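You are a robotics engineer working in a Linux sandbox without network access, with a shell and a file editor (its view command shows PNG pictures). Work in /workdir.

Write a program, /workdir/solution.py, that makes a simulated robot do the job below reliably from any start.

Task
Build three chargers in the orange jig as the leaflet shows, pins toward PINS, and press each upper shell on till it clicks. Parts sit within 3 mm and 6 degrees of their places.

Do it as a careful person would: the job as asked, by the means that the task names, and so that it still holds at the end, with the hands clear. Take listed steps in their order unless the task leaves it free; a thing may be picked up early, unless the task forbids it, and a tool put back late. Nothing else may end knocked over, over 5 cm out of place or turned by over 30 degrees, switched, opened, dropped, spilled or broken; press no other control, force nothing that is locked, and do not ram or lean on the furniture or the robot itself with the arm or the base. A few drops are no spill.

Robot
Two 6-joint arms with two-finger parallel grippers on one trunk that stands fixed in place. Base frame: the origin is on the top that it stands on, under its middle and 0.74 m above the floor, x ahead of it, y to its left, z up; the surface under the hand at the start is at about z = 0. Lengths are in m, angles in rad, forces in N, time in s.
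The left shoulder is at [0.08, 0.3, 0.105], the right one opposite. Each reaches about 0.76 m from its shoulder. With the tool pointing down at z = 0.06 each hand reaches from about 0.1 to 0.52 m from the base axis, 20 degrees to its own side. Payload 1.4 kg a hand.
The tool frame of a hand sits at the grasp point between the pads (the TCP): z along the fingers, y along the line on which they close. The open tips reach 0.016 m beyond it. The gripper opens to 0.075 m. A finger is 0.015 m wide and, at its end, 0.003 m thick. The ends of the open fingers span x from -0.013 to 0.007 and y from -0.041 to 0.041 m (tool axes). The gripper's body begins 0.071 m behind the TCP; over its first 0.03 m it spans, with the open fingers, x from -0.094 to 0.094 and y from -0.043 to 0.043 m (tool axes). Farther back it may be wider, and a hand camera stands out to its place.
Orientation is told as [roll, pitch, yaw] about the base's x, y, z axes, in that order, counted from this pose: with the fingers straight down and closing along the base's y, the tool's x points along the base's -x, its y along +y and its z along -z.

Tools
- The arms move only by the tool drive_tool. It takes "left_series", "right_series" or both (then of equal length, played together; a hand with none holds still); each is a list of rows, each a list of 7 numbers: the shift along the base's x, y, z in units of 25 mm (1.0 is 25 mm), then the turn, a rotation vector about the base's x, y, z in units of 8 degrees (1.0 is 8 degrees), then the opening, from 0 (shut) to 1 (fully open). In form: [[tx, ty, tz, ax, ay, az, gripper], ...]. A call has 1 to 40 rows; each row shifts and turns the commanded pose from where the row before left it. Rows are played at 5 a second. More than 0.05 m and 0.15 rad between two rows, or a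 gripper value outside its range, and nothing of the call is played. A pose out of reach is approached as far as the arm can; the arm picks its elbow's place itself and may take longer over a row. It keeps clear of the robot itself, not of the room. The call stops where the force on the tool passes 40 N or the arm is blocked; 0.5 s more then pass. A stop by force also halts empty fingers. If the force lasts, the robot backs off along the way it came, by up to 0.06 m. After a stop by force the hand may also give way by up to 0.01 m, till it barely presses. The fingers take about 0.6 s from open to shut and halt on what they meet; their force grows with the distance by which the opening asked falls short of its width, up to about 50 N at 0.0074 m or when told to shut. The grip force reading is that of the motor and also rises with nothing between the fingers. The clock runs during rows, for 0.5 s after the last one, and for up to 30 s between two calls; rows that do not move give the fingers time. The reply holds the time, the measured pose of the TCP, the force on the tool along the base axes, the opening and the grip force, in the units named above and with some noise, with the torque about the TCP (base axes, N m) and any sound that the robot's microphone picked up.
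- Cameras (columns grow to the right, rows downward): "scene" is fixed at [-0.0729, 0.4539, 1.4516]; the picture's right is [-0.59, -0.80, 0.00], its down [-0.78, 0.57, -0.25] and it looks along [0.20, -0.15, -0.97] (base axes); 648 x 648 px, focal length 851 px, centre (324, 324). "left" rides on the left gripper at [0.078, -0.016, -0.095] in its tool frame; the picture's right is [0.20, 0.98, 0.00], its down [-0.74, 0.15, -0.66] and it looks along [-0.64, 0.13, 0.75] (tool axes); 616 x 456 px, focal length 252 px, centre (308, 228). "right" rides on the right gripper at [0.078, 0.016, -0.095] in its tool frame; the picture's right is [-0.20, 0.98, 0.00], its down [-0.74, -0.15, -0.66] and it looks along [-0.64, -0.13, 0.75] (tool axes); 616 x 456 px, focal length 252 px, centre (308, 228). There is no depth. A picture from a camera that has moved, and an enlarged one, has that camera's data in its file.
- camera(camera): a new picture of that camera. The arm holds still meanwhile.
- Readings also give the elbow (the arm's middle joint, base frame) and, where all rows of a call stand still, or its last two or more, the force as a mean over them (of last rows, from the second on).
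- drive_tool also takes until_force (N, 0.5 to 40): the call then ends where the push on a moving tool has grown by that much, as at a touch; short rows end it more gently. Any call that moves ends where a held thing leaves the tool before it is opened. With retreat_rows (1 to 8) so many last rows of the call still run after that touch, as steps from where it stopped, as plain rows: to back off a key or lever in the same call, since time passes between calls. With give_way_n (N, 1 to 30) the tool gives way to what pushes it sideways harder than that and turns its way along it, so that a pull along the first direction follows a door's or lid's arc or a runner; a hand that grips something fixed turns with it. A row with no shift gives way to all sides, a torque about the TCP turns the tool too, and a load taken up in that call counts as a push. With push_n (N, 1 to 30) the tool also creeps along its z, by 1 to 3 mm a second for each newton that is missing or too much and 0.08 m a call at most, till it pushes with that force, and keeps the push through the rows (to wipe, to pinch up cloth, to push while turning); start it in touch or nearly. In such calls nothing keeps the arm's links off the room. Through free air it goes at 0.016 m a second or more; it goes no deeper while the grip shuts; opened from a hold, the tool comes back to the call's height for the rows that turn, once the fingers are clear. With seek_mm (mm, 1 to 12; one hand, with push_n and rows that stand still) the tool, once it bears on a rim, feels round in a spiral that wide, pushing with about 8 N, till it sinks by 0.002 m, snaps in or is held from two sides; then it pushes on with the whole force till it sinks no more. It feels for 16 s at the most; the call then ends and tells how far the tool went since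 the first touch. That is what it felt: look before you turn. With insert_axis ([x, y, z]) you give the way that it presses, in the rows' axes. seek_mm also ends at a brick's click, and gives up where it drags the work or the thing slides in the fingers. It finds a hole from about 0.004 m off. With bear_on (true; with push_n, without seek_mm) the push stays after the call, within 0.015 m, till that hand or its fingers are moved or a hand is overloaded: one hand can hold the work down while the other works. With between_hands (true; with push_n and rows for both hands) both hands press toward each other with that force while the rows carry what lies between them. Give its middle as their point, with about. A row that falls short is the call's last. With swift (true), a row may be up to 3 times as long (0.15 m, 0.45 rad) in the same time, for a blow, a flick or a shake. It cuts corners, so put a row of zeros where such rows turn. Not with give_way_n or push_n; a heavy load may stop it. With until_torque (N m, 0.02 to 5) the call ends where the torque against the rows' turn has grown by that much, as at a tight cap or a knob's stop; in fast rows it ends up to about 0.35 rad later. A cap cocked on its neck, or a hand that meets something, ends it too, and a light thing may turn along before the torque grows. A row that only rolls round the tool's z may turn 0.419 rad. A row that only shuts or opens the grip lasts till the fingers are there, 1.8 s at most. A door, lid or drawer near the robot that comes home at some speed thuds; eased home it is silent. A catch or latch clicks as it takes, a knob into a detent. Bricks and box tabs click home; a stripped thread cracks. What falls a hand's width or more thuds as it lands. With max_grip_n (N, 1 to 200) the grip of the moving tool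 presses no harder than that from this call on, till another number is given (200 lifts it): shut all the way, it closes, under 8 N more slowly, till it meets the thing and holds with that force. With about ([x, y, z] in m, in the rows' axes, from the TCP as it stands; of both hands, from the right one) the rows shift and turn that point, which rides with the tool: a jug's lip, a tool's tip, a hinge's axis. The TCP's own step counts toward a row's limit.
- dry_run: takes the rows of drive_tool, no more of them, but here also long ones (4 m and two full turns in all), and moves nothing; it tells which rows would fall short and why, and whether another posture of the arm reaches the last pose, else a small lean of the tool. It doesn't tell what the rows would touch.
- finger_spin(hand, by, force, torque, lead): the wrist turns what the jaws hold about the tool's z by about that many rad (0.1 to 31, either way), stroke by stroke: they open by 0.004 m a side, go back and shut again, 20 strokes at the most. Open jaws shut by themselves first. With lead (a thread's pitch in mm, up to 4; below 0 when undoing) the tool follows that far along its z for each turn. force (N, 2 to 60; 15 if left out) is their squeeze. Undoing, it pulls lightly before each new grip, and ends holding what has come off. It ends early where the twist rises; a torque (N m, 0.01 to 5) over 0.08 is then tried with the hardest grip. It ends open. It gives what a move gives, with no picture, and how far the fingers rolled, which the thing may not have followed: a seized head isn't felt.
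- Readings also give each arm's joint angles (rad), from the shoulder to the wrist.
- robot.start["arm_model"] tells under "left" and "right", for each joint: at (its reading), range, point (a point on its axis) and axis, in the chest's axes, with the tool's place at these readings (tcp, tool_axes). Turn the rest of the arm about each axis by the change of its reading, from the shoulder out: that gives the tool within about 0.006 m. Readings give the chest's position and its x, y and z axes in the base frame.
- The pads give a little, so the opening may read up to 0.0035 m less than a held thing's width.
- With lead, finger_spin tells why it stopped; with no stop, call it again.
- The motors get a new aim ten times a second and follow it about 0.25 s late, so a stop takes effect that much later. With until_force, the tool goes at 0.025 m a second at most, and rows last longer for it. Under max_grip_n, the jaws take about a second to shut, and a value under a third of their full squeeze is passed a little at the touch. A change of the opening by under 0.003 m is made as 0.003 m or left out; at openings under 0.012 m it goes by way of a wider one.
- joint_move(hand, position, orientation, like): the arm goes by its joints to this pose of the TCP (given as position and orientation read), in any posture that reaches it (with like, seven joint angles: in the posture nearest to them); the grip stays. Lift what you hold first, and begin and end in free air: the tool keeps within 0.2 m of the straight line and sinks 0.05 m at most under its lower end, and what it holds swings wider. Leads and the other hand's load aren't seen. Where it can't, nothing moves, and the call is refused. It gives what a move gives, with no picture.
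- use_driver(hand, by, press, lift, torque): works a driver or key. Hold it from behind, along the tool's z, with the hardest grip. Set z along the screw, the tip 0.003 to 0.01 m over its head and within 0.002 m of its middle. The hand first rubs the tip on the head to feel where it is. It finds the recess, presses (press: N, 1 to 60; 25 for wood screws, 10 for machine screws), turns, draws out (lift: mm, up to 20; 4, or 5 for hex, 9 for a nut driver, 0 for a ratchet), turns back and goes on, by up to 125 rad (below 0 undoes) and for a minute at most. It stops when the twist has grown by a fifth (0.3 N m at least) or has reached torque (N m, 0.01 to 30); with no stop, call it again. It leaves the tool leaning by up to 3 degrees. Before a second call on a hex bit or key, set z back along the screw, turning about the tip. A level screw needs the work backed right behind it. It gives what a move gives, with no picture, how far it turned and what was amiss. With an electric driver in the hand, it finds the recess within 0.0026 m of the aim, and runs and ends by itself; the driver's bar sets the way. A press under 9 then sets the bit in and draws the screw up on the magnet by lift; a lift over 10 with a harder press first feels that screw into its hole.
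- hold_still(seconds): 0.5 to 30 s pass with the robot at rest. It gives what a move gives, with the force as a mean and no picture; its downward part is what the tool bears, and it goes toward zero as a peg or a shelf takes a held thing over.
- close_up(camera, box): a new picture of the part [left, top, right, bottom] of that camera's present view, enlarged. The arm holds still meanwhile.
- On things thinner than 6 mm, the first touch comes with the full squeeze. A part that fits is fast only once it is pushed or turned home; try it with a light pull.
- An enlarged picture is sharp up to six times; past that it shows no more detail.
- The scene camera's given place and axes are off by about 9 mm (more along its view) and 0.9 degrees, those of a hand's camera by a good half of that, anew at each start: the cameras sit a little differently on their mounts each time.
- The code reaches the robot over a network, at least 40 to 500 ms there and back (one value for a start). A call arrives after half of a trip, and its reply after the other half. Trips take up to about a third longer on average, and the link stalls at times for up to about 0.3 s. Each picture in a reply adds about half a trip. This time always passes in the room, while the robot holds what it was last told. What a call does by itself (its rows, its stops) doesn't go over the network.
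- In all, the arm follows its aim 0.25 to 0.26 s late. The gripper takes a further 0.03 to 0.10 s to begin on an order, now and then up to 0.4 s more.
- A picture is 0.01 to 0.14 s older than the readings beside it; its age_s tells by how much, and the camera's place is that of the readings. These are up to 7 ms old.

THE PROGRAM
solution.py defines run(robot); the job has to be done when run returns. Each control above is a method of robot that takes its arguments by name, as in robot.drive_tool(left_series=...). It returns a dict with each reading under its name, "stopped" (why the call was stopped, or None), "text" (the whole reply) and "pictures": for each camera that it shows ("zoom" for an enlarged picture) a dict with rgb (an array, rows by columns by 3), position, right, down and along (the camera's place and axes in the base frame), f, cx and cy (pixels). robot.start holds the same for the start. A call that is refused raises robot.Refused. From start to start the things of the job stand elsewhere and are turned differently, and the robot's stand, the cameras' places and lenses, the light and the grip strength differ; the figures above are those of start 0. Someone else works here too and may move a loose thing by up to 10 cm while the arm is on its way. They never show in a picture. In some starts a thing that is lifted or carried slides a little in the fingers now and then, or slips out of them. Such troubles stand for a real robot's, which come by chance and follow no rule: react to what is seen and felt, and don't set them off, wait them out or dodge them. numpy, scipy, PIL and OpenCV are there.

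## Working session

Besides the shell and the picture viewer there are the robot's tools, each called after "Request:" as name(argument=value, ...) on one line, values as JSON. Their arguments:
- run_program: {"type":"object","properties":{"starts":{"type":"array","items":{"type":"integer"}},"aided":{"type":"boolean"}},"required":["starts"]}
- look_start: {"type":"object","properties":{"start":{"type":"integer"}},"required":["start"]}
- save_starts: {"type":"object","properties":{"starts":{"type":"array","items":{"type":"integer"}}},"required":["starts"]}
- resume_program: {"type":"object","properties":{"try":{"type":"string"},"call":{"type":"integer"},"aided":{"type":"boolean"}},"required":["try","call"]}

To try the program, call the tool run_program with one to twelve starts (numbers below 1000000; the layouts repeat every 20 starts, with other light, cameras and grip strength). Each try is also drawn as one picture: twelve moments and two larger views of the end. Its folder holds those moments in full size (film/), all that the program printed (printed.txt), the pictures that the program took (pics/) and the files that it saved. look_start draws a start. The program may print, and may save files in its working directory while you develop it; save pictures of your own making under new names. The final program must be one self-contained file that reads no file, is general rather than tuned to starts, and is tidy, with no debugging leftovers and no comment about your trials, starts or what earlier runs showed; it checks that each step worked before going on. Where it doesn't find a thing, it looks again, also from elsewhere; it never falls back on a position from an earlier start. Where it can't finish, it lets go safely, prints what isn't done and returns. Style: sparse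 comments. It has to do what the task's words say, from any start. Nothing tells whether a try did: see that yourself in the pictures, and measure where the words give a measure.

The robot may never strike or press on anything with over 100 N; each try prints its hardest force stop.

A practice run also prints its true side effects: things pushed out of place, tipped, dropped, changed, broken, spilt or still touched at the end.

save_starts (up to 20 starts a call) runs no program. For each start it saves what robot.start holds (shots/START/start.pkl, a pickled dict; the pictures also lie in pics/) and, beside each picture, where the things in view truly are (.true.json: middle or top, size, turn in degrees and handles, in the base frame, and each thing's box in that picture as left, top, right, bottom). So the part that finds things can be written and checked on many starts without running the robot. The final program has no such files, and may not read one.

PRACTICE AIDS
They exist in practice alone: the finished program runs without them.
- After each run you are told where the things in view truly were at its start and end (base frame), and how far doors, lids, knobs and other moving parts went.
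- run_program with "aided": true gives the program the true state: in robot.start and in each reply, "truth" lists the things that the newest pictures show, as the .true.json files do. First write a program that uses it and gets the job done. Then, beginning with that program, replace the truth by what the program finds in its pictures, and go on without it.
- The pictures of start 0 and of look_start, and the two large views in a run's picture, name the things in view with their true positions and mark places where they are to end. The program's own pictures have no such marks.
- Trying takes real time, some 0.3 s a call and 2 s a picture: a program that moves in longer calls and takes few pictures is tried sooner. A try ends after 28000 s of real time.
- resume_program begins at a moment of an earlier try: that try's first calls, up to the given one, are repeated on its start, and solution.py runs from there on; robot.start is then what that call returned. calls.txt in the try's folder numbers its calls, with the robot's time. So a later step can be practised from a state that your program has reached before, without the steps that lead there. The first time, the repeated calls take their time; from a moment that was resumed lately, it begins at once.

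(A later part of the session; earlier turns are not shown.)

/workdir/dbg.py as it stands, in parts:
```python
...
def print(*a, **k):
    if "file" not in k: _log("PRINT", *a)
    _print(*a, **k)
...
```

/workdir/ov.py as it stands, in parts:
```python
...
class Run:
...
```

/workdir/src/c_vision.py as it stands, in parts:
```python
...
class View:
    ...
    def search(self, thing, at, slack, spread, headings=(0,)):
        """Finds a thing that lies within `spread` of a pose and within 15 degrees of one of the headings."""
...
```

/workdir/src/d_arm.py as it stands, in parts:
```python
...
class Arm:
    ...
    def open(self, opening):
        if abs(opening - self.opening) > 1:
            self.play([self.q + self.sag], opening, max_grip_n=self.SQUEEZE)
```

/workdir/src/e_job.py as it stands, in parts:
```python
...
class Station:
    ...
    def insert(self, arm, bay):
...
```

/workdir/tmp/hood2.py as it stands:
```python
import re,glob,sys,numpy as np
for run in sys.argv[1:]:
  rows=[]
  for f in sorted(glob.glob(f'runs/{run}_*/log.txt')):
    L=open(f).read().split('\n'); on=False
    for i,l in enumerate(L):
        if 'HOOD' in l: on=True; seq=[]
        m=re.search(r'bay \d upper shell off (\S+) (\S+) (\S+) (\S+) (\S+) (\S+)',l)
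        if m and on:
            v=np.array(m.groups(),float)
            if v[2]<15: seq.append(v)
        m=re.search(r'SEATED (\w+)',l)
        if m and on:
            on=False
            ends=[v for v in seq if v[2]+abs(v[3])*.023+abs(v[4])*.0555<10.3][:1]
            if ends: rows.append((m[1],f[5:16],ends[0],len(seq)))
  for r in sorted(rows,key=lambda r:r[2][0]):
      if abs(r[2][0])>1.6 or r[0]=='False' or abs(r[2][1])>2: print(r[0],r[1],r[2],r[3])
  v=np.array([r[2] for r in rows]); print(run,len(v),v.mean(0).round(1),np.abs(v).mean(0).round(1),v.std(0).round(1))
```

```bash
cd /workdir; grep -v unlike runs/028_start77/log.txt | head -60 | cut -c1-190
```

```text
   1      1    l move1 111111 at [399.3 300.8 133.3] miss 0.7 -0.8 1.7 2 -3 4 | dq [ 2.  1. -9.  5.  2.  6.] sag [ 1.  0. -3.  2.  1.  2.] F [-4.3, -0.5, -1.2] w 75.0
   1      1    l open 75 -> 75.0 0.1
   2      3     best #2 fingers 0.96/156 at [393.57 304.68 140.51] d 5.8 3.8 -7.2 0 1 5
   3      5    l open 30 -> 29.8 0.0
   4      6     best #4 fingers 0.84/169 at [399.17 300.41 133.5 ] d -0.3 0.0 0.3 -2 -2 -1
   5      8    l open 75 -> 74.8 0.0
   6     10     best #6 fingers 0.97/158 at [398.41 300.18 134.16] d 0.3 -0.0 -0.4 2 1 1
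   6     10 mount 71.5 -18.6 -87.3 -599 -488 1299
   7     14    l move15 111111 at [177.9 442.6 135.9] miss 0.5 -0.5 -0.9 -4 -5 -9 | dq [-0. -0.  4. -4. -7. -9.] sag [ 1.  0. -2.  0. -2. -1.] F [1.7, 1.1, 0.9] w 74.8
   8     15    r move0 111111 at [ 400.1 -299.7  133.4] miss -0.1 -0.3 1.6 0 -5 -2 | dq [-1. -5. -0.  0. -0.  1.] sag [-0. -2. -0.  0. -0.  0.] F [0.5, 0.9, -0.8] w 75.0
   8     15    r open 75 -> 75.0 0.1
   9     17     best #9 fingers 0.93/126 at [ 397.12 -304.5   135.15] d 3.0 -4.8 -1.7 2 -4 -2
  10     20    r open 30 -> 29.6 0.0
  11     21     best #11 fingers 0.86/172 at [ 400.94 -299.05  133.  ] d -0.2 0.0 0.2 4 -2 1
  12     22    r open 75 -> 74.8 0.2
  13     24     best #13 fingers 0.94/127 at [ 400.37 -299.06  133.43] d 0.2 -0.1 -0.2 -3 2 -1
  13     24 mount 74.1 20.8 -93.9 -511 -628 1693
  14     27    r move15 111111 at [ 177.9 -442.4  136.3] miss 0.5 0.3 -1.3 7 3 4 | dq [ 2.  7.  1. -1. -2. -2.] sag [ 0.  1.  0. -0. -1. -0.] F [1.9, -2.0, 2.3] w 74.8
  14     27 FIND_JIG
  16     33    l move8 111111 at [284.  582.1 133.9] miss 0.2 -0.4 1.1 7 4 8 | dq [ 3. -4.  1. -0.  7. 11.] sag [ 2. -1. -1.  0.  1.  3.] F [-4.2, -4.1, -2.6] w 74.8
  17     35     best #17 jig 0.55/162 at [351.36 673.23  10.51] d 16.6 -22.4 -1.5 -76 -114 -115
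  17     35     best #17 jig 0.56/150 at [347.5  684.49 -26.39] d 5.0 -25.1 -38.4 -96 123 3025
  18     37    l move0 111111 at [299.3 568.2 133.1] miss -0.2 0.9 1.9 4 -1 -3 | dq [-1. -0. -8.  4.  2. -3.] sag [ 2. -1. -4.  2.  1.  2.] F [-1.5, -2.1, -2.6] w 74.8
  19     39     best #19 jig 0.54/154 at [350.86 681.5    0.38] d 8.3 -22.1 -11.6 -95 -23 -115
  19     40     best #19 jig 0.55/157 at [346.29 683.28 -25.85] d 6.1 -26.5 -37.9 -241 126 3013
  20     41    l move1 111111 at [265.6 595.3 138.6] miss 1.2 -0.6 -3.6 -9 3 -1 | dq [ 2.  8.  4. -3. -3.  1.] sag [ 2.  2. -3.  1.  0.  2.] F [-0.8, -1.7, -2.2] w 74.8
  21     44     best #21 jig 0.58/174 at [350.57 677.43  -3.  ] d 12.3 -22.8 -15.0 -76 -92 -118
  21     45     best #21 jig 0.61/161 at [349.31 679.71 -32.45] d 9.9 -23.8 -44.5 -270 137 3015
  22     48    l move8 111111 at [178.5 440.8 135.6] miss 0.0 1.3 -0.6 0 -1 -3 | dq [-2.  4. -2. -2.  0. -5.] sag [ 2.  3. -4.  0.  0.  0.] F [0.9, 0.6, 0.1] w 74.8
  23     55    r move36 111111 at [166.7  43.3 134.9] miss 1.3 0.1 0.1 3 -6 -3 | dq [-1. -3.  4. -5.  5.  2.] sag [-0. -0.  1. -2.  1.  0.] F [0.2, -0.8, 0.3] w 74.8
  24     57     best #24 jig 0.00/0 at [494.8  616.58 188.16] d -87.4 -114.6 176.2 -282 -107 -261
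  25     58    r move0 111111 at [155.6  47.2 134.5] miss 0.0 -0.1 0.5 4 1 3 | dq [-1. -5.  5. -4. -2. -4.] sag [-0. -2.  3. -3.  0. -1.] F [2.5, 4.1, 1.8] w 74.8
  26     60     best #26 jig 0.00/0 at [491.47 616.49 195.  ] d -87.1 -111.3 183.0 -279 -116 -260
  27     61    r move1 111111 at [179.8  40.  133.5] miss 0.1 -0.6 1.5 -2 1 -1 | dq [-1.  1. -7.  8.  0. -0.] sag [-1. -2.  1. -1.  0. -1.] F [0.9, 4.1, 2.2] w 74.8
  28     62     best #28 jig 0.00/0 at [497.06 616.69 180.83] d -87.5 -116.8 168.8 -285 -98 -261
  28     62 STOCK lower shell 
  29     70    r move36 111111 at [ 178.3 -441.9  134.9] miss 0.1 -0.2 0.1 2 8 -5 | dq [ 3.  7. -5.  5.  5.  8.] sag [ 0.  1. -1.  1.  2.  2.] F [2.7, -1.2, 0.8] w 74.8
  30     73    l move7 111111 at [ 75.6 553.2 134.5] miss -0.6 -1.0 0.5 1 2 -2 | dq [-0. -5.  4. -0.  2. -2.] sag [ 1.  1. -2. -0.  1. -0.] F [0.4, -2.9, -2.0] w 74.8
  31     76     best #31 lower shell 0.75/85 at [246.05 503.89   5.99] d 6.2 -3.3 2.0 -1 11 -231
  31     89     best #31 upper shell 0.67/57 at [241.89 504.18   1.78] d 5.0 -2.4 -2.2 6 10 2913
  32     95     best #32 lower shell 0.90/142 at [253.19 504.96  -1.23] d 6.8 2.7 -7.1 22 46 23
  32     95     fit #32 lower shell 0.88/146 at [254.23 506.01  -4.37] d 7.6 4.0 -10.3 -106 72 -3109
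  32     95 SPOT [('low', 254, 506, 4)]
  33     98    l move12 111111 at [ 61.9 786.2 167.3] miss 1.4 -0.9 2.1 3 -6 1 | dq [  1. -24.  39. -18.  -5.   4.] sag [ 2. -4.  3. -5. -0.  1.] F [0.3, -0.8, 0.6] w 74.8
  34    102 SPOT [('low', 254, 506, 4)]
  35    108    l move22 111111 at [408.2 516.3 133.6] miss -2.0 -0.8 2.1 1 3 4 | dq [-1. -7.  4.  5.  3.  3.] sag [ 2. -7.  5. -4.  1.  2.] F [9.3, 7.6, 3.3] w 74.8
  36    111     best #36 board 1.00/62 at [404.76 453.44  15.98] d -2.0 -0.2 12.0 118 -21 -164
  36    111     best #36 board 0.79/67 at [405.42 453.46  14.24] d -3.1 -11.1 10.2 42 -18 -172
  36    112     best #36 port block 1.00/46 at [471.92 440.72  19.7 ] d -9.7 2.4 15.7 -15 -93 2897
  36    112     best #36 port block 1.00/46 at [472.02 440.83  19.61] d -3.1 0.5 15.6 -16 -88 2890
  36    112     best #36 port block 0.98/46 at [472.19 440.73  19.32] d -17.3 4.1 15.3 -13 -82 2882
  36    112     best #36 heat shield 0.77/18 at [404.82 806.11   0.86] d 2.9 -4.2 -3.1 -34 -6 -128
  36    112     best #36 heat shield 0.77/26 at [329.78 794.79  -0.21] d -5.5 -4.8 -4.2 -58 -15 94
  36    113     best #36 heat shield 0.84/27 at [320.43 792.3    0.27] d 5.1 -3.8 -3.7 15 -96 -3047
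  36    113     best #36 upper shell 0.66/55 at [389.01 472.42   5.  ] d -3.7 4.9 1.0 9 -11 -175
  37    120     best #37 board 1.00/117 at [404.99 453.65  15.39] d 0.2 0.2 -0.6 23 -5 -6
  37    120     fit #37 board 0.56/127 at [405.3  453.89  13.39] d 0.4 0.2 -2.6 -88 12 3130
  38    122     best #38 port block 0.96/67 at [474.15 441.65  17.21] d -1.9 -1.3 -2.6 -73 -3 57
  38    122     fit #38 port block 0.97/66 at [474.38 441.85  16.96] d -2.1 -1.5 -2.8 6 -129 -3071
  38    122 SPOT [('low', 254, 506, 4), ('boa', 405, 454, 4), ('por', 474, 442, 4)]
```

View /workdir/runs/028_start77/pics/000_scene.png

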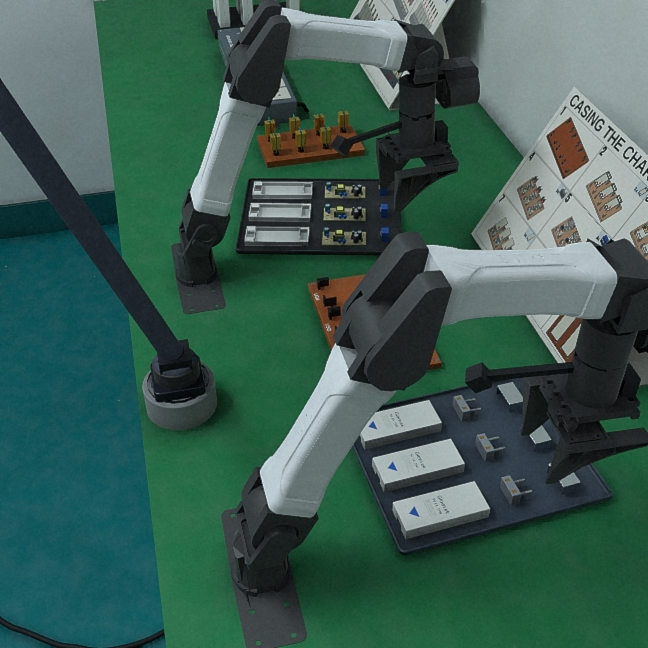

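```bash
cd /workdir; cat > tmp/fs.py <<'EOF'
import re,glob,sys,numpy as np
out=[]
for run in sys.argv[1:]:
  for f in sorted(glob.glob(f'runs/{run}_*/log.txt')):
    on=False; pics={}
    for l in open(f):
        if 'FIND_JIG' in l: on=True
        if 'STOCK' in l: break
        m=re.search(r'best #(\d+) jig (\S+)/(\d+) at \[\s*(\S+)\s+(\S+)',l)
        if on and m: pics.setdefault(int(m[1]),[]).append(f"{m[2]}/{m[3]}"+("*" if float(m[5])>450 else ""))
    out.append(f[5:16]+' '+' | '.join(' '.join(v) for v in pics.values()))
print('\n'.join(out))
EOF
python tmp/fs.py 023 024 026 027 028
```

```text
023_start20 
024_start23 0.97/296 0.81/285 | 0.98/60
024_start24 0.93/226 0.79/211 | 0.98/181
024_start25 0.98/216 0.77/206 | 0.93/178
024_start27 0.95/220 0.76/213 | 0.94/183
024_start28 0.96/224 0.81/212 | 0.96/116
024_start30 0.94/222 0.81/213 | 0.99/195
024_start32 0.39/204* 0.35/208* | 0.32/220* 0.34/212* | 0.43/187* 0.38/199* | 0.94/208 0.82/198 | 0.94/161
024_start33 0.93/225 0.80/215 | 0.95/202
024_start34 0.92/227 0.81/214 | 0.98/124
024_start36 0.92/247 0.81/241 | 0.98/100
024_start37 0.96/249 0.82/245 | 0.93/129
024_start39 0.36/209* 0.37/211* | 0.54/198* 0.47/188* | 0.39/217* 0.42/202* | 0.92/220 0.77/211 | 0.94/198
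026_start40 0.95/271 0.83/229 | 0.98/66
026_start41 0.95/259 0.85/241 | 0.96/89
026_start42 0.95/293 0.82/276 | 1.00/81
026_start43 0.95/268 0.84/253 | 1.00/56
026_start44 0.94/201 0.81/196 | 0.97/193
026_start49 0.47/198* 0.33/199* | 0.58/201* 0.54/182* | 0.34/212* 0.36/221* | 0.95/232 0.78/221 | 0.94/185
026_start50 0.96/216 0.78/209 | 0.95/200
026_start51 0.94/225 0.81/224 | 0.96/79
026_start53 0.96/215 0.77/206 | 0.95/205
026_start55 0.91/254 0.74/242 | 0.96/74
026_start56 0.95/256 0.79/243 | 0.96/89
026_start58 0.95/219 0.84/205 | 0.96/212
027_start60 0.96/257 0.84/245 | 0.95/97
027_start61 0.93/264 0.76/233 | 0.97/93
027_start62 0.94/247 0.80/238 | 0.97/59
027_start63 0.88/249 0.80/241 | 0.99/81
027_start64 0.50/192* 0.49/189* | 0.45/205* 0.41/171* | 0.49/186* 0.50/167* | 0.94/224 0.81/209 | 0.96/197
027_start65 0.34/189* 0.27/229* | 0.30/211* 0.28/208* | 0.45/153* 0.39/169* | 0.94/228 0.76/221 | 0.95/173
027_start66 0.93/262 0.85/247 | 0.96/71
027_start67 0.94/217 0.78/205 | 0.97/194
027_start69 0.93/218 0.79/205 | 0.93/165
027_start70 0.95/207 0.85/190 | 0.98/204
027_start71 0.93/216 0.81/215 | 0.96/75
027_start72 0.94/231 0.77/223 | 0.91/163
028_start68 0.47/272 0.44/242 | 0.59/221 0.54/219 | 0.44/254 0.37/240 | 0.94/227 0.80/222 | 0.98/92
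028_start73 0.89/218 0.77/210 | 0.96/209
028_start74 0.94/228 0.83/215 | 0.99/101
028_start75 0.94/290 0.80/275 | 0.92/110
028_start76 0.95/269 0.85/254 | 0.96/92
028_start77 0.55/162* 0.56/150* | 0.54/154* 0.55/157* | 0.58/174* 0.61/161* | 0.00/0* | 0.00/0* | 0.00/0*
028_start78 0.96/216 0.79/202 | 0.96/204
028_start79 0.95/208 0.79/193 | 0.96/196
028_start80 0.96/245 0.83/228 | 0.95/64
028_start81 0.97/292 0.84/283 | 0.99/85
028_start82 0.94/270 0.84/260 | 0.98/89
028_start83 0.96/285 0.71/271 | 0.98/81
```

```bash
cd /workdir; n=$(grep -n "PRINT something is in the port" runs/028_start82/log.txt | cut -d: -f1); sed -n "$((n-42)),$((n+14))p" runs/028_start82/log.txt | grep -v "unlike" | cut -c1-200
```

```text
 423   1277    l move0 100001 OFF -0.2 0.1 11.7 7 23 -1 miss -0.1 -0.1 -0.0 -1 -0 4 F [-0.9, 0.8, -0.9]
 424   1279    l move0 010001 OFF -0.3 0.1 11.6 7 24 2 miss -0.1 -0.1 -0.4 -1 2 -1 F [-0.9, 0.3, -0.5]
 425   1281    l move0 000001 OFF -0.3 0.4 11.6 7 23 4 miss 0.0 -0.3 -0.0 -0 1 0 F [-2.5, -0.3, -0.1]
 426   1283    l move0 000001 OFF -0.3 0.4 11.7 9 24 8 miss 0.0 -0.2 -0.1 -3 -0 2 F [0.3, 0.5, -0.2]
 427   1285    l move0 110000 OFF -0.9 0.4 10.4 10 33 7 miss 0.3 -0.4 0.8 -2 -6 -1 F [-4.3, 0.2, -2.0]
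 428   1287    l move0 110011 OFF -0.2 0.8 12.9 2 17 0 miss -0.0 -0.6 -1.6 -7 9 1 F [3.6, -0.2, -0.5]
 429   1289     fit #429 jig 0.86/311 at [319.99 264.55  11.77] d -0.0 0.5 -0.2 0 0 3
 429   1289     fit #429 port block 0.69/48 at [276.39 343.98  27.13] d -0.2 -0.2 0.1 7 7 0
 429   1290     best #429 port block 0.90/41 at [279.68 344.89  24.57] d 3.1 0.9 -2.5 28 -21 5
 429   1290     best #429 port block 0.90/41 at [279.68 344.89  24.57] d 3.1 0.9 -2.5 28 -21 5
 429   1290     fit #429 lower shell 0.73/138 at [323.11 341.93  11.99] d -0.1 0.0 -0.0 -0 -0 0
 429   1290   bay 0 port block off 0.1 0.5 13.1 2 17 -2 grip 2.0 0.6 1.1 2 -190 2
 430   1292    l move0 010001 OFF -0.8 0.2 11.8 -0 26 11 miss 0.2 -0.1 -0.3 -0 -1 -4 F [-1.2, -0.8, 0.9]
 431   1295    l move0 100001 OFF -0.8 -0.0 11.9 0 25 -1 miss 0.1 -0.0 -0.1 1 1 1 F [-0.4, 0.6, -1.2]
 432   1298    l move0 000001 OFF -0.8 -0.1 11.9 0 26 1 miss -0.0 0.1 0.0 -0 -1 -1 F [-0.8, 0.3, -0.8]
 433   1300    l move0 000001 OFF -0.8 0.1 12.0 0 26 1 miss -0.0 -0.1 -0.1 0 0 -2 F [-2.0, -0.2, -1.0]
 434   1302    l move0 000001 OFF -0.8 0.2 12.0 0 26 6 miss 0.0 -0.2 -0.0 -0 -0 -3 F [-2.8, 0.8, -0.9]
 435   1304    l move0 000001 OFF -0.7 0.2 12.0 0 26 6 miss -0.1 -0.1 -0.0 -0 -0 3 F [-2.1, -0.8, -1.1]
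 436   1306     fit #436 jig 0.86/304 at [319.53 264.07  11.86] d -0.5 0.1 -0.1 1 3 -1
 436   1306     fit #436 port block 0.69/49 at [276.01 343.74  26.04] d -0.1 -0.2 0.0 7 5 -1
 436   1306     best #436 port block 0.74/55 at [271.82 343.16  29.39] d -4.4 -0.9 3.3 14 40 5
 436   1306     best #436 port block 0.97/33 at [276.88 344.73  22.56] d 0.8 0.8 -3.4 -1 462 -1
 436   1306     fit #436 lower shell 0.74/137 at [323.19 341.92  12.  ] d 0.1 -0.0 0.0 -0 0 -0
 436   1306   bay 0 port block off 0.2 1.1 8.6 -3 486 6 grip 15.0 -0.2 2.4 -1 -652 2
 437   1317    l move26 111111 OFF 1.9 1.7 8.7 6 336 12 miss -10.1 -1.7 -8.5 -9 -335 -11 F [1.7, -0.8, 1.9]
 438   1326    l move18 111111 OFF 1.8 1.7 6.0 7 340 10 miss -10.1 -1.7 -8.6 -9 -339 -9 F [2.7, -0.5, 0.1]
 439   1336    l move18 111111 OFF 2.7 1.3 4.2 -3 340 13 miss -11.0 -1.5 -9.6 0 -340 -12 F [1.0, -1.2, 2.5]
 440   1348    l move18 111111 OFF 4.3 1.1 4.4 2 334 9 miss -12.4 -1.2 -12.5 -5 -334 -8 F [1.6, 0.6, 3.8]
 441   1350     fit #441 jig 0.85/330 at [319.93 264.53  12.15] d -0.1 0.5 0.2 3 -1 2
 441   1350     fit #441 port block 0.66/47 at [281.04 344.55  17.92] d 0.2 -0.0 -0.0 1 -0 -0
 441   1350     best #441 port block 0.64/43 at [277.95 344.56  20.14] d -3.5 -0.1 1.1 4 102 2
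 441   1350     best #441 port block 0.97/34 at [281.95 344.5   19.96] d 0.4 -0.0 2.2 1 -478 -2
 441   1350     fit #441 lower shell 0.72/138 at [323.26 342.21  11.99] d 0.1 0.3 -0.0 -0 -0 -3
 441   1350   bay 0 port block off 5.2 0.7 6.0 5 -142 8 grip 3.7 -0.2 -0.5 0 -173 -1
 441   1350     fit #441 port block 0.48/68 at [275.96 344.73  21.72] d -5.7 0.1 2.6 -5 136 3
 441   1350   SEATED False -0.8 0.7 7.7 -1 -6 11
 442   1354    l move0 110101 OFF -0.3 1.0 19.2 -3 325 3 miss -7.9 -1.2 -9.7 3 -343 -3 F [-0.5, 0.4, -0.9]
 443   1363    l move17 111111 OFF 4.6 3.2 20.8 8 335 11 miss -12.7 -3.1 -11.0 -10 -334 -10 F [3.2, -0.3, 1.3]
 444   1373    l move18 111111 OFF 5.0 3.5 20.1 5 324 12 miss -12.8 -3.5 -10.3 -7 -323 -11 F [3.4, -1.3, 1.7]
 445   1383    l move17 111111 OFF 4.7 4.3 19.7 2 323 7 miss -12.5 -4.3 -9.9 -4 -323 -6 F [2.3, -0.3, 0.6]
 446   1392    l move17 111111 OFF 5.8 4.8 19.9 -2 306 1 miss -13.2 -4.9 -10.1 0 -306 -1 F [2.9, -1.5, 0.8]
 447   1402    l move17 111111 OFF 6.1 5.3 19.7 -5 302 5 miss -13.4 -5.4 -9.9 3 -302 -5 F [3.8, -0.1, 1.8]
 447   1402 PRINT something is in the port block's way; trying again
 447   1402 RECOVER left
 447   1402 SET_DOWN left 
 448   1409   TEXT ['left hand out of reach, approached as far as the arm can: row 14 (row 14: joint 4 at its end (1 is at the shoulder); short by 0.018 m and 0.0 rad)'] None
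 448   1409 PRINT the left arm fell short
 449   1411    l open 25.1 -> 25.2 0.0
 449   1411 STOCK port block port block[364.38 434.68  66.07]
 450   1414    l move7 111111 at [306.5 416.  133.2] miss 3.2 -5.5 1.8 -13 -10 -13 | dq [ 15.  -1.  -7.   3. -16.   1.] sag [  1.   2. -22.  20.  -7.  -3.] F [3.6, 1.1, 1.3] w 25.2
 451   1416 SPOT [('upp', 199, -51, 4), ('upp', 198, -127, 4), ('upp', 199, 25, 4), ('hea', 369, -129, 4), ('hea', 368, -53, 4), ('hea', 368, 22, 4)]
 451   1416 HUNT port block[364.38 434.68  66.07]
 452   1418    l open 75 -> 74.8 0.2
 453   1420    l move2 111111 at [356.1 428.3 134.6] miss -1.0 2.3 0.3 6 -13 4 | dq [ -7. -13.  13. -14.   1.  -3.] sag [ -2.  -3. -18.  15.  -6.  -4.] F [-3.8, -0.4, -1.6] w 74.8
 454   1423     best #454 port block 1.00/41 at [357.36 413.02  -4.83] d 33.3 -21.7 -63.0 637 -130 -623
 454   1423     fit #454 port block 1.00/40 at [357.67 413.28  -6.24] d 34.3 -21.4 -64.0 639 -113 -620
 454   1423     fit #454 port block 1.00/38 at [357.53 413.19  -5.47] d 33.7 -21.5 -63.4 642 -121 -624
```

```bash
cd /workdir; cat > tmp/c448.py <<'EOF'
import sys; sys.path.insert(0,'.')
from ov import *
r=Run('028_start82')
print(r.rec['start']['arm_model']['left']['range'])
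for n in (428,435,437,438,447,448):
    name,kw,rep=r.rec['calls'][n-1]
    print(n,name,len(kw['left_series']),np.array(rep['left_joint angles']),rep['left_position'],rep['left_orientation'])
print(np.array(kw['left_series'])); print(rep['text'][:600])
EOF
python tmp/c448.py; grep -n "PICK left port\|PICK right port" runs/028_start82/log.txt | head -4
```

```text
[[-2.58309, 3.01942], [-1.53589, 2.05949], [0.0, 0.0], [0.03491, 3.05433], [-1.53589, 1.53589], [0.03491, 3.10669], [-2.05949, 2.05949]]
428 drive_tool 2 [-0.13 -0.23  0.    2.31  0.91  1.57 -0.11] [0.2558, 0.3296, 0.051] [0.016, -0.155, 0.016]
435 drive_tool 2 [-0.13 -0.22  0.    2.31  0.91  1.57 -0.1 ] [0.2553, 0.3293, 0.05] [0.014, -0.146, 0.024]
437 drive_tool 28 [-0.14 -0.38  0.    2.43  0.8   1.56 -0.11] [0.2531, 0.3295, 0.0485] [0.021, -0.297, 0.026]
438 drive_tool 22 [-0.14 -0.38  0.    2.44  0.79  1.56 -0.11] [0.2531, 0.3295, 0.0459] [0.021, -0.293, 0.024]
447 drive_tool 21 [-0.12 -0.02  0.    2.12  1.05  1.59 -0.1 ] [0.2692, 0.3337, 0.0574] [0.019, 0.01, 0.018]
448 drive_tool 28 [-0.3   0.59  0.    1.29  1.53  1.67 -0.29] [0.3527, 0.4209, 0.0899] [0.019, 0.279, -0.005]
[[ 0.18  0.02  0.22  0.02  0.84  0.03  0.  ]
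 [ 0.18  0.02  0.22  0.02  0.84  0.03  0.  ]
 [ 0.18  0.02  0.22  0.02  0.84  0.03  0.  ]
 [-0.01 -0.    0.46  0.   -0.   -0.    0.  ]
 [-0.01 -0.    0.23 -0.    0.    0.    0.  ]
 [ 0.18  0.15  0.   -0.   -0.02 -0.01  0.  ]
 [ 0.21  0.18  0.   -0.   -0.03 -0.01  0.  ]
 [ 0.26  0.23  0.   -0.   -0.03 -0.02  0.  ]
 [ 0.32  0.31  0.   -0.01 -0.04 -0.02  0.  ]
 [ 0.39  0.41  0.   -0.01 -0.06 -0.03  0.  ]
 [ 0.44  0.53  0.   -0.01 -0.07 -0.04  0.  ]
 [ 0.48  0.66  0.   -0.01 -0.08 -0.04  0.  ]
 [ 0.48  0.79  0.   -0.01 -0.09 -0.05  0.  ]
 [ 0.45  0.9   0.   -0.01 -0.09 -0.05  0.  ]
 [ 0.4   0.98  0.   -0.01 -0.09 -0.05  0.  ]
 [ 0.32  1.01  0.   -0.01 -0.09 -0.05  0.  ]
 [ 0.23  0.99  0.   -0.01 -0.09 -0.05  0.  ]
 [ 0.15  0.93  0.   -0.01 -0.08 -0.04  0.  ]
 [ 0.08  0.82  0.   -0.01 -0.07 -0.04  0.  ]
 [ 0.03  0.7  -0.   -0.01 -0.06 -0.03  0.  ]
 [ 0.    0.56 -0.   -0.01 -0.04 -0.02  0.  ]
 [-0.01  0.45 -0.   -0.01 -0.03 -0.02  0.  ]
 [-0.02  0.36 -0.   -0.   -0.03 -0.01  0.  ]
 [-0.02  0.31 -0.   -0.   -0.02 -0.01  0.  ]
 [ 0.01  0.01 -0.27 -0.    0.    0.    0.  ]
 [ 0.01  0.01 -0.54  0.   -0.   -0.    0.  ]
 [-0.06  0.08 -0.16  0.01 -0.11 -0.04  0.  ]
 [ 0.    0.    0.    0.    0.    0.    0.  ]]
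time_s: 730.6
left_position: [0.3527, 0.4209, 0.0899]
left_orientation: [0.019, 0.279, -0.005]
left_force: [-4.7, -1.4, -0.9]
left_torque: [-0.02, -0.07, 0.03]
left_width: 0.0171
left_gripper_force: 33.7
left_joint angles: [-0.298, 0.586, 0.0, 1.288, 1.529, 1.672, -0.293]
left_elbow: [0.2191, 0.3491, 0.325]
left hand out of reach, approached as far as the arm can: row 14 (row 14: joint 4 at its end (1 is at the shoulder); short by 0.018 m and 0.0 rad)
right_position: [0.1711, -0.4602, 0.1337]
right_orientation: [0.042, -0.051, -0.897]
right_force: [-0.2, 0.3, 0.2]
right_torque: [-0.01, 0.0, -0
725: 332   1032 PICK left port block[384.28 476.02   4.  ] 
777: 357   1099 PICK left port block[396.26 553.63   4.  ] 
858: 400   1210 PICK left port block[401.17 625.17   4.  ] 
1032: 459   1440 PICK left port block[360.47 408.67  12.18] 
```

```bash
cd /workdir; cat > tmp/c448.py <<'EOF'
import sys,glob,collections,re; sys.path.insert(0,'.')
from ov import *
r=Run('028_start82')
for n in (437,438):
    name,kw,rep=r.rec['calls'][n-1]
    print(n,[l for l in rep['text'].split('\n') if not l.startswith(('left_','right_','chest'))], np.array(kw['left_series']).sum(0))
C=collections.Counter()
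for d in glob.glob('runs/02[478]_*'):
    try: r=Run(d)
    except Exception: continue
    for name,kw,rep in r.rec['calls']:
        if name=='drive_tool':
            for l in rep['text'].split('\n'):
                if l and not l.startswith(('left_','right_','chest','time_s')): C[re.sub(r'[-\d.]+','N',l)]+=1
for k,v in C.most_common(): print(v,k)
EOF
python tmp/c448.py
```

```text
437 ['time_s: 685.0', "left joints allow a turn about the tool's z of: [2.094, -2.443]"] [-0.53 -0.05 -0.43  0.05 -3.51 -0.1   0.  ]
438 ['time_s: 690.1', "left joints allow a turn about the tool's z of: [2.094, -2.443]"] [ 0.    0.   -0.11  0.   -0.    0.    0.  ]
13314 left joints allow a turn about the tool's z of: [N, N]
6511 right joints allow a turn about the tool's z of: [N, N]
1063 head pan, tilt: [N, N]
99 heard: snap
2 left hand out of reach, approached as far as the arm can: row N (row N: joint N at its end (N is at the shoulder); short by N m and N rad)
1 right hand out of reach, approached as far as the arm can: row N (row N: joint N at its end (N is at the shoulder); short by N m and N rad)
1 left hand out of reach, approached as far as the arm can: row N (row N: the arm would meet the robot's body; short by N m and N rad)
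1 stopped in row N (left hand): the held thing left the tool; the commanded pose is now the measured one
```

```bash
cd /workdir; grep -B9 "PRINT.*isn't where it was" runs/028_start68/log.txt | grep -v "open\|STOCK\|CONFIRM" | cut -c1-135 | head -56; python tmp/hood2.py 028; grep -c HOOD runs/028_*/log.txt | tr '\n' ' '
```

```text
 158    481 PICK left board[347.02 503.74   4.  ] 
 160    493    l move31 111111 at [339.3 500.6  53.9] miss 0.6 0.3 -1.9 -4 3 -5 | dq [-0.  8. -5.  1. -2. -6.] sag [-1.  5. -5.  2.  0.
 161    495     best #161 board 0.41/203 at [340.73 493.51   5.85] d -5.9 -10.4 1.8 10 -8 4
 161    495     fit #161 board 0.38/201 at [340.51 493.49   6.66] d -6.2 -10.5 2.7 11 -15 -3139
 161    495       unlike #161 board 0.44 yaw -0.03
 161    495       unlike #161 board 0.52 yaw 3.11
 161    495 PRINT the board isn't where it was; trying again
--
 221    656 PICK left board[343.19 351.93   4.  ] 
 223    662    l move14 111111 at [337.  348.5  54. ] miss -0.8 0.8 -2.0 -2 4 1 | dq [-3.  4.  4. -3. -1. -2.] sag [-5. -2.  2. -3.  1.
 224    664     best #224 board 0.36/202 at [338.23 341.16   4.1 ] d -4.6 -10.9 0.1 15 8 5
 224    664     fit #224 board 0.36/196 at [338.75 341.15   3.73] d -4.1 -10.9 -0.3 -23 42 -3137
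 224    664       unlike #224 board 0.43 yaw -0.02
 224    664       unlike #224 board 0.52 yaw 3.12
 224    664 PRINT the board isn't where it was; trying again
--
 344   1016 PICK right pin block[ 311.27 -204.83    4.  ] 
 345   1022    l move21 111111 at [176.1 440.8 135.9] miss 2.5 1.3 -0.8 -11 5 3 | dq [  0.  20. -14.   5.  -4.   3.] sag [-5. -5.  4. -
 347   1030    r move20 111111 at [ 307.4 -205.4   52.1] miss 0.2 0.0 0.8 -3 -8 3 | dq [ 4. -5.  2. -2.  6. -1.] sag [ 2. -0.  1. -2.  
 348   1033     best #348 pin block 0.43/166 at [ 298.   -203.56    0.9 ] d -12.9 3.4 -3.1 -22 -0 -12
 348   1033     fit #348 pin block 0.48/225 at [ 297.49 -203.66    0.83] d -13.4 3.4 -3.2 14 38 3136
 348   1033       unlike #348 pin block 0.10 yaw 0.15
 348   1033       unlike #348 pin block 0.23 yaw -2.98
 348   1033 PRINT the pin block isn't where it was; trying again
--
 387   1120 PICK left port block[412.18 424.65   4.  ] 
 389   1133    r move49 111111 at [ 177.6 -441.5  135.6] miss 0.9 -0.4 -0.7 11 4 -0 | dq [ 0. 13. -5.  3. -3.  1.] sag [ 1. -3.  3. -3.
 391   1140    l move17 111111 at [410.1 425.5  53. ] miss 1.0 -0.9 -1.1 4 6 -7 | dq [  5.   9. -10.   6.   5.  -2.] sag [-3. -2.  1. -
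 392   1141     best #392 port block 0.48/50 at [398.93 414.14   2.82] d -13.2 -10.6 -1.2 -5 9 -38
 392   1141     fit #392 port block 0.47/50 at [398.84 414.1    2.77] d -13.2 -10.7 -1.2 24 15 3099
 392   1141       unlike #392 port block 0.27 yaw -0.05
 392   1141       unlike #392 port block 0.28 yaw 3.09
 392   1141 PRINT the port block isn't where it was; trying again
--
 419   1209 PICK left port block[411.5  350.09   4.  ] 
 421   1217    l move19 111111 at [410.  349.2  51.9] miss 0.6 0.8 0.1 -0 -1 -4 | dq [-2.  2. -4.  1. -0. -5.] sag [-6. -1. -0. -5.  1.
 422   1219     best #422 port block 0.24/53 at [407.82 359.8    4.37] d -3.9 9.6 0.4 0 1 -12
 422   1219     fit #422 port block 0.25/54 at [407.79 359.93   4.42] d -4.0 9.7 0.4 2 -2 3132
 422   1219       unlike #422 port block 0.24 yaw -0.04
 422   1219       unlike #422 port block 0.25 yaw 3.11
 422   1219 PRINT the port block isn't where it was; trying again
--
 868   2344 PICK right upper shell[ 202.61 -214.7     4.  ] 
 869   2348    l move15 111111 at [177.7 440.7 134.2] miss 0.9 1.6 0.8 5 -5 4 | dq [-2.  0. -5. -3.  0.  2.] sag [ -8.  -1.   6.  -4.  
 871   2352    r move19 111111 at [ 204.3 -217.    50.3] miss -1.6 2.6 1.8 5 -12 5 | dq [ 19. -15.   1.   2.   3.  14.] sag [ 1. -8. -1
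 872   2353     best #872 upper shell 0.70/185 at [ 206.54 -209.44    5.33] d 4.7 4.6 1.3 2 -8 -0
 872   2353     fit #872 upper shell 0.73/177 at [ 206.55 -209.42    5.36] d 4.7 4.6 1.4 -14 -5 3141
 872   2353       unlike #872 upper shell 0.39 yaw 0.16
 872   2353       unlike #872 upper shell 0.37 yaw -2.98
 872   2353       unlike #872 upper shell 0.39 yaw 0.16
 872   2353 PRINT the upper shell isn't where it was; trying again
True 028_start79 [ 0.5  2.1  9.4 17.  -9.   4. ] 4
False 028_start74 [ 0.7  2.1  7.5 16.   3.  -1. ] 4
True 028_start79 [ 1.7  1.2  7.1 -2.   7.  -6. ] 3
True 028_start68 [ 1.8  2.2  9.8  0.  -6.  -8. ] 6
True 028_start78 [ 1.8  1.2  6.9 14.  -0.  -6. ] 3
True 028_start83 [ 1.8  1.9  8.6 13.  -4.   3. ] 4
True 028_start68 [  2.   -1.2   7.8 -14.  -11.   -0. ] 4
True 028_start79 [ 2.1  1.8  8.5 32.  -7.   3. ] 3
True 028_start78 [ 2.3  1.   8.1 -6.   0.  -2. ] 7
True 028_start79 [  2.7   1.1   6.9  19.  -10.   -7. ] 3
True 028_start73 [  2.9   1.7   8.5  23.  -15.   -3. ] 3
True 028_start78 [ 4.5  2.1  8.8 14.  -9.  -5. ] 4
028 31 [ 1.4  0.1  7.7  0.1 -4.5  0.3] [ 1.4  1.4  7.7 11.7  5.5  3.5] [ 0.8  1.5  0.8 14.5  5.   4.2]
runs/028_start68/log.txt:4 runs/028_start73/log.txt:3 runs/028_start74/log.txt:3 runs/028_start75/log.txt:3 runs/028_start76/log.txt:3 runs/028_start77/log.txt:0 runs/028_start78/log.txt:3 runs/028_start79/log.txt:4 runs/028_start80/log.txt:4 runs/028_start81/log.txt:3 runs/028_start82/log.txt:0 runs/028_start83/log.txt:3 
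```

```bash
cd /workdir; n=$(grep -n "PRINT the upper shell won't go over" runs/028_start80/log.txt | cut -d: -f1); sed -n "$((n-88)),$((n))p" runs/028_start80/log.txt | grep -v "unlike\|jig" | cut -c1-125
```

```text
 580   1631    l open 0 -> 45.6 29.0
 581   1632     fit #581 upper shell 0.94/217 at [288.84 -89.63   4.79] d 0.5 -0.2 0.1 -12 3 -0
 581   1632 INSERT left 1
 582   1651    l move29 111111 OFF 0.4 -0.1 25.2 2 2 4 miss -0.5 0.1 0.9 -1 -2 -4 F [0.0, -0.6, 0.9]
 583   1652     fit #583 upper shell 0.91/203 at [307.99 226.41  49.55] d -0.0 -0.1 0.0 -4 0 0
 583   1652   bay 1 upper shell off 0.5 -1.5 26.8 -2 -3 3 grip 0.5 -0.0 -0.3 -12 -8 -0
 583   1652 HOOD left 1
 584   1660    l move9 111111 OFF -2.8 2.2 15.4 -90 -47 5 miss 0.4 0.1 2.0 -4 -8 -5 F [3.3, -0.7, 0.1]
 585   1663    l move0 010001 OFF -2.5 1.2 16.6 -90 -52 -1 miss 0.2 1.1 0.8 -2 -4 1 F [2.7, 0.4, -0.8]
 586   1665    l move0 100001 OFF -2.2 2.4 16.7 -91 -58 -3 miss -0.0 -0.2 -0.2 1 6 3 F [0.8, 0.0, -0.8]
 587   1667     fit #587 upper shell 0.88/217 at [305.52 230.17  39.  ] d 0.0 -0.1 0.0 -5 0 1
 587   1667   bay 1 upper shell off -1.9 2.4 16.2 -90 -57 -3 grip 0.5 -0.0 -0.3 -12 -8 -0
 588   1669    l move0 010101 OFF -2.0 1.4 13.6 -89 -50 -4 miss 0.1 0.9 -1.4 0 7 5 F [-0.3, -0.5, 1.0]
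 589   1672    l move0 110101 OFF 1.5 -3.1 12.1 -93 -60 -5 miss -0.6 1.2 -0.0 1 2 5 F [1.7, 1.3, 0.3]
 590   1674    l move0 100100 OFF 1.2 -1.8 11.9 -90 -58 -2 miss -0.3 -0.1 0.2 -2 1 1 F [-0.1, 0.7, 0.0]
 591   1676    l move0 010001 OFF 0.6 -2.1 11.0 -90 -54 2 miss 0.2 0.3 -0.3 0 1 -1 F [-1.6, -0.3, 1.4]
 592   1680    l move0 111111 OFF 1.9 -2.2 9.5 -19 -21 -3 miss -0.8 0.3 -0.1 0 9 3 F [-1.6, 1.4, -0.8]
 593   1682    l move0 010000 OFF 2.8 -2.5 9.2 -18 -23 -4 miss -1.4 0.4 -1.8 1 11 1 F [-1.0, 1.0, 2.2]
 594   1686    l move0 010100 OFF 2.8 -2.6 8.9 -17 -19 -4 miss -1.9 0.4 -1.8 2 11 -0 F [0.6, 0.5, 2.5]
 595   1687     fit #595 upper shell 0.91/197 at [310.97 226.79  32.17] d 0.0 -0.1 -0.0 -4 -0 0
 595   1687   bay 1 upper shell off 3.4 -1.2 9.4 -18 -21 -1 grip 0.5 -0.0 -0.3 -12 -8 -0
 596   1696    l move7 111111 OFF -2.1 2.4 16.1 -93 -57 2 miss -0.1 -0.2 1.2 -1 2 -2 F [1.9, -0.6, -0.7]
 597   1698     fit #597 upper shell 0.99/197 at [304.6  228.76  38.15] d -0.0 -0.1 0.1 -5 1 0
 597   1698   bay 1 upper shell off -2.8 1.0 15.4 -93 -54 -2 grip 0.5 -0.0 -0.3 -12 -8 -0
 598   1701    l move0 110001 OFF -2.3 1.8 16.8 -92 -61 -2 miss 0.3 0.4 0.2 -3 -1 2 F [2.2, -0.5, 0.0]
 599   1703     fit #599 upper shell 0.97/202 at [304.97 229.46  39.58] d -0.0 -0.1 0.1 -5 1 0
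 599   1703   bay 1 upper shell off -2.4 1.7 16.8 -92 -61 -2 grip 0.5 -0.0 -0.3 -12 -8 -0
 600   1706    l move0 110100 OFF -1.8 2.4 10.8 -91 -47 1 miss -0.3 -0.2 1.4 1 0 0 F [-1.3, -0.7, 0.8]
 601   1710    l move0 110101 OFF 0.6 -2.2 11.5 -93 -59 -0 miss 0.1 0.3 0.6 -1 -4 1 F [3.4, 0.2, 1.3]
 602   1713    l move0 100011 OFF 0.3 -1.3 11.5 -109 -56 -6 miss 0.5 -0.6 0.2 0 -1 7 F [-0.3, -1.1, 1.2]
 603   1716    l move0 000001 OFF 0.2 -2.1 11.4 -108 -57 1 miss 0.1 0.4 0.1 -1 1 2 F [2.0, 0.2, 0.7]
 604   1718    l move0 111111 OFF -2.1 -1.9 10.8 -57 -29 -4 miss 2.9 0.0 0.3 1 -4 4 F [-2.5, 1.0, -1.4]
 605   1721    l move0 111111 OFF -0.0 -2.1 10.2 -19 -11 -7 miss 0.9 0.3 -0.7 0 -0 8 F [-3.0, 1.7, -0.4]
 606   1725    l move0 010111 OFF 0.9 -2.2 9.5 -19 -14 -0 miss 0.0 0.3 -1.9 4 7 1 F [-2.8, 0.6, 1.4]
 607   1727    l move0 110000 OFF 0.8 -2.1 9.2 -19 -13 -0 miss -0.3 0.4 -1.9 2 8 1 F [-1.6, 0.7, 1.8]
 608   1729     fit #608 upper shell 0.90/202 at [309.21 226.8   32.9 ] d 0.0 -0.0 0.0 -4 -0 0
 608   1729   bay 1 upper shell off 1.7 -1.2 10.2 -19 -16 2 grip 0.5 -0.0 -0.3 -12 -8 -0
 609   1735    l move7 111111 OFF -3.6 2.5 17.3 -90 -52 -0 miss 1.4 -0.1 -0.0 -5 -3 0 F [2.1, -1.3, 0.9]
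 610   1737    l move0 000100 OFF -2.3 1.7 16.9 -92 -56 -1 miss 0.1 0.5 0.3 1 -1 0 F [0.5, 0.0, 0.5]
 611   1738     fit #611 upper shell 0.99/197 at [304.38 229.25  38.98] d -0.0 -0.1 0.1 -5 1 0
 611   1738   bay 1 upper shell off -3.0 1.5 16.2 -91 -53 -3 grip 0.5 -0.0 -0.3 -12 -8 -0
 612   1740    l move0 110000 OFF -3.3 2.0 16.7 -91 -53 2 miss 0.7 0.3 0.9 -1 -6 -2 F [1.1, -0.2, -1.1]
 613   1742    l move0 000101 OFF -2.3 2.3 16.6 -91 -56 -7 miss 0.1 -0.2 0.0 -0 -1 5 F [3.1, -1.2, 0.2]
 614   1744     fit #614 upper shell 0.99/196 at [304.9  229.4   39.22] d -0.0 -0.1 0.1 -5 1 0
 614   1744   bay 1 upper shell off -2.5 1.6 16.4 -92 -56 -7 grip 0.5 -0.0 -0.3 -12 -8 -0
 615   1746    l move0 110101 OFF -1.9 1.5 12.2 -92 -46 3 miss -0.1 0.7 -0.0 1 3 -4 F [-0.2, 0.4, 1.1]
 616   1749    l move0 100101 OFF -0.3 -3.4 12.3 -93 -54 1 miss 1.1 1.6 -0.3 -1 -4 -1 F [0.7, -0.3, 0.5]
 617   1752    l move0 100101 OFF -0.0 -1.4 12.1 -91 -54 -1 miss 0.8 -0.5 0.1 -2 -4 1 F [0.5, -0.7, -0.1]
 618   1755    l move0 000101 OFF 1.1 -2.0 12.2 -93 -60 2 miss -0.1 0.3 -0.2 1 3 1 F [2.0, 0.2, -0.2]
 619   1757    l move0 010000 OFF -0.2 -2.6 11.3 -91 -53 0 miss 0.8 0.7 -0.5 -1 -0 2 F [-1.3, -0.2, 0.3]
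 620   1760    l move0 111111 OFF 1.7 -2.0 9.8 -19 -15 -5 miss -0.7 0.1 -0.4 0 3 5 F [-1.4, 1.2, 0.6]
 621   1763    l move0 010001 OFF 2.2 -2.0 8.8 -18 -14 2 miss -1.0 -0.0 -1.2 1 9 -4 F [-2.6, 1.1, 1.4]
 622   1766    l move0 010100 OFF 2.2 -1.7 8.9 -19 -12 2 miss -1.2 -0.1 -1.7 3 8 0 F [-2.5, -0.9, 1.7]
 623   1767     fit #623 upper shell 0.91/197 at [310.67 227.08  32.55] d 0.0 -0.0 -0.0 -4 -0 1
 623   1767   bay 1 upper shell off 3.1 -0.9 9.8 -18 -16 4 grip 0.5 -0.0 -0.3 -12 -8 -0
 624   1773    l move7 111111 OFF -3.1 2.5 16.7 -95 -53 -1 miss 0.9 -0.4 0.6 0 -2 2 F [2.9, -0.9, 0.5]
 625   1776    l move0 010001 OFF -3.2 2.5 16.8 -95 -52 -1 miss 0.3 -0.2 1.2 -1 -6 3 F [1.4, -1.1, -1.7]
 626   1778    l move0 000101 OFF -2.7 2.1 16.6 -94 -53 6 miss 0.5 0.2 0.1 -2 -3 -4 F [0.3, -0.2, -0.5]
 627   1780     fit #627 upper shell 0.98/197 at [304.01 229.23  38.48] d -0.0 -0.1 0.1 -5 1 0
 627   1780   bay 1 upper shell off -3.4 1.5 15.7 -95 -50 4 grip 0.5 -0.0 -0.3 -12 -8 -0
 628   1782    l move0 110001 OFF -2.8 2.2 18.2 -96 -61 1 miss 0.2 0.0 -0.5 0 1 -1 F [1.7, -1.1, -0.6]
 629   1784    l move0 000001 OFF -3.5 1.7 17.8 -96 -58 -4 miss 0.7 0.6 0.4 -1 -2 4 F [-0.5, 0.1, 0.4]
 630   1786    l move0 100100 OFF -1.5 1.9 17.8 -97 -65 0 miss -0.7 0.4 -0.2 0 3 -1 F [2.0, -1.3, 1.0]
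 631   1788    l move0 010001 OFF -3.1 1.8 16.3 -96 -57 -5 miss 1.3 0.2 0.5 -0 -3 3 F [-2.7, 0.1, 0.3]
 632   1790    l move0 110001 OFF -2.5 2.5 17.7 -94 -61 1 miss -0.2 -0.1 -0.0 -2 -3 -1 F [3.3, -1.2, -0.2]
 633   1792     fit #633 upper shell 0.98/197 at [304.56 230.11  40.44] d -0.0 -0.1 0.1 -5 1 0
 633   1792   bay 1 upper shell off -2.8 2.4 17.6 -94 -59 1 grip 0.5 -0.0 -0.3 -12 -8 -0
 634   1794    l move0 010100 OFF -2.4 2.1 13.1 -95 -48 -0 miss 0.5 0.2 -0.9 2 4 2 F [-0.9, -0.7, -0.4]
 635   1796    l move0 110101 OFF -1.4 -1.2 10.6 -95 -45 -1 miss 2.0 -0.7 1.6 -2 -15 2 F [-1.9, 1.2, -0.4]
 636   1798    l move0 010101 OFF 0.5 -1.6 11.7 -97 -57 5 miss 0.3 -0.1 0.3 -1 -3 -2 F [2.3, 0.5, 0.3]
 637   1801    l move0 111111 OFF -1.7 -2.0 10.1 -57 -29 -7 miss 2.5 0.2 1.0 -0 -4 7 F [-3.4, 2.4, -1.0]
 638   1804    l move0 111111 OFF 1.3 -2.4 9.8 -21 -13 -2 miss -0.4 0.5 -0.3 2 2 3 F [-2.6, 1.1, -0.6]
 639   1806    l move0 110000 OFF 2.2 -1.2 9.1 -21 -13 4 miss -1.3 -0.8 -1.4 2 9 -4 F [-2.2, -0.7, 1.4]
 640   1809    l move0 110000 OFF 2.5 -2.4 8.6 -21 -15 -3 miss -0.9 0.4 -1.7 2 11 2 F [-1.6, 0.7, 0.8]
 641   1810     fit #641 upper shell 0.90/199 at [310.98 226.75  32.22] d 0.0 -0.0 -0.0 -3 -1 1
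 641   1810   bay 1 upper shell off 3.4 -1.3 9.5 -21 -18 3 grip 0.5 -0.0 -0.3 -12 -8 -0
 641   1810 PRINT the upper shell won't go over the blocks; trying again
```

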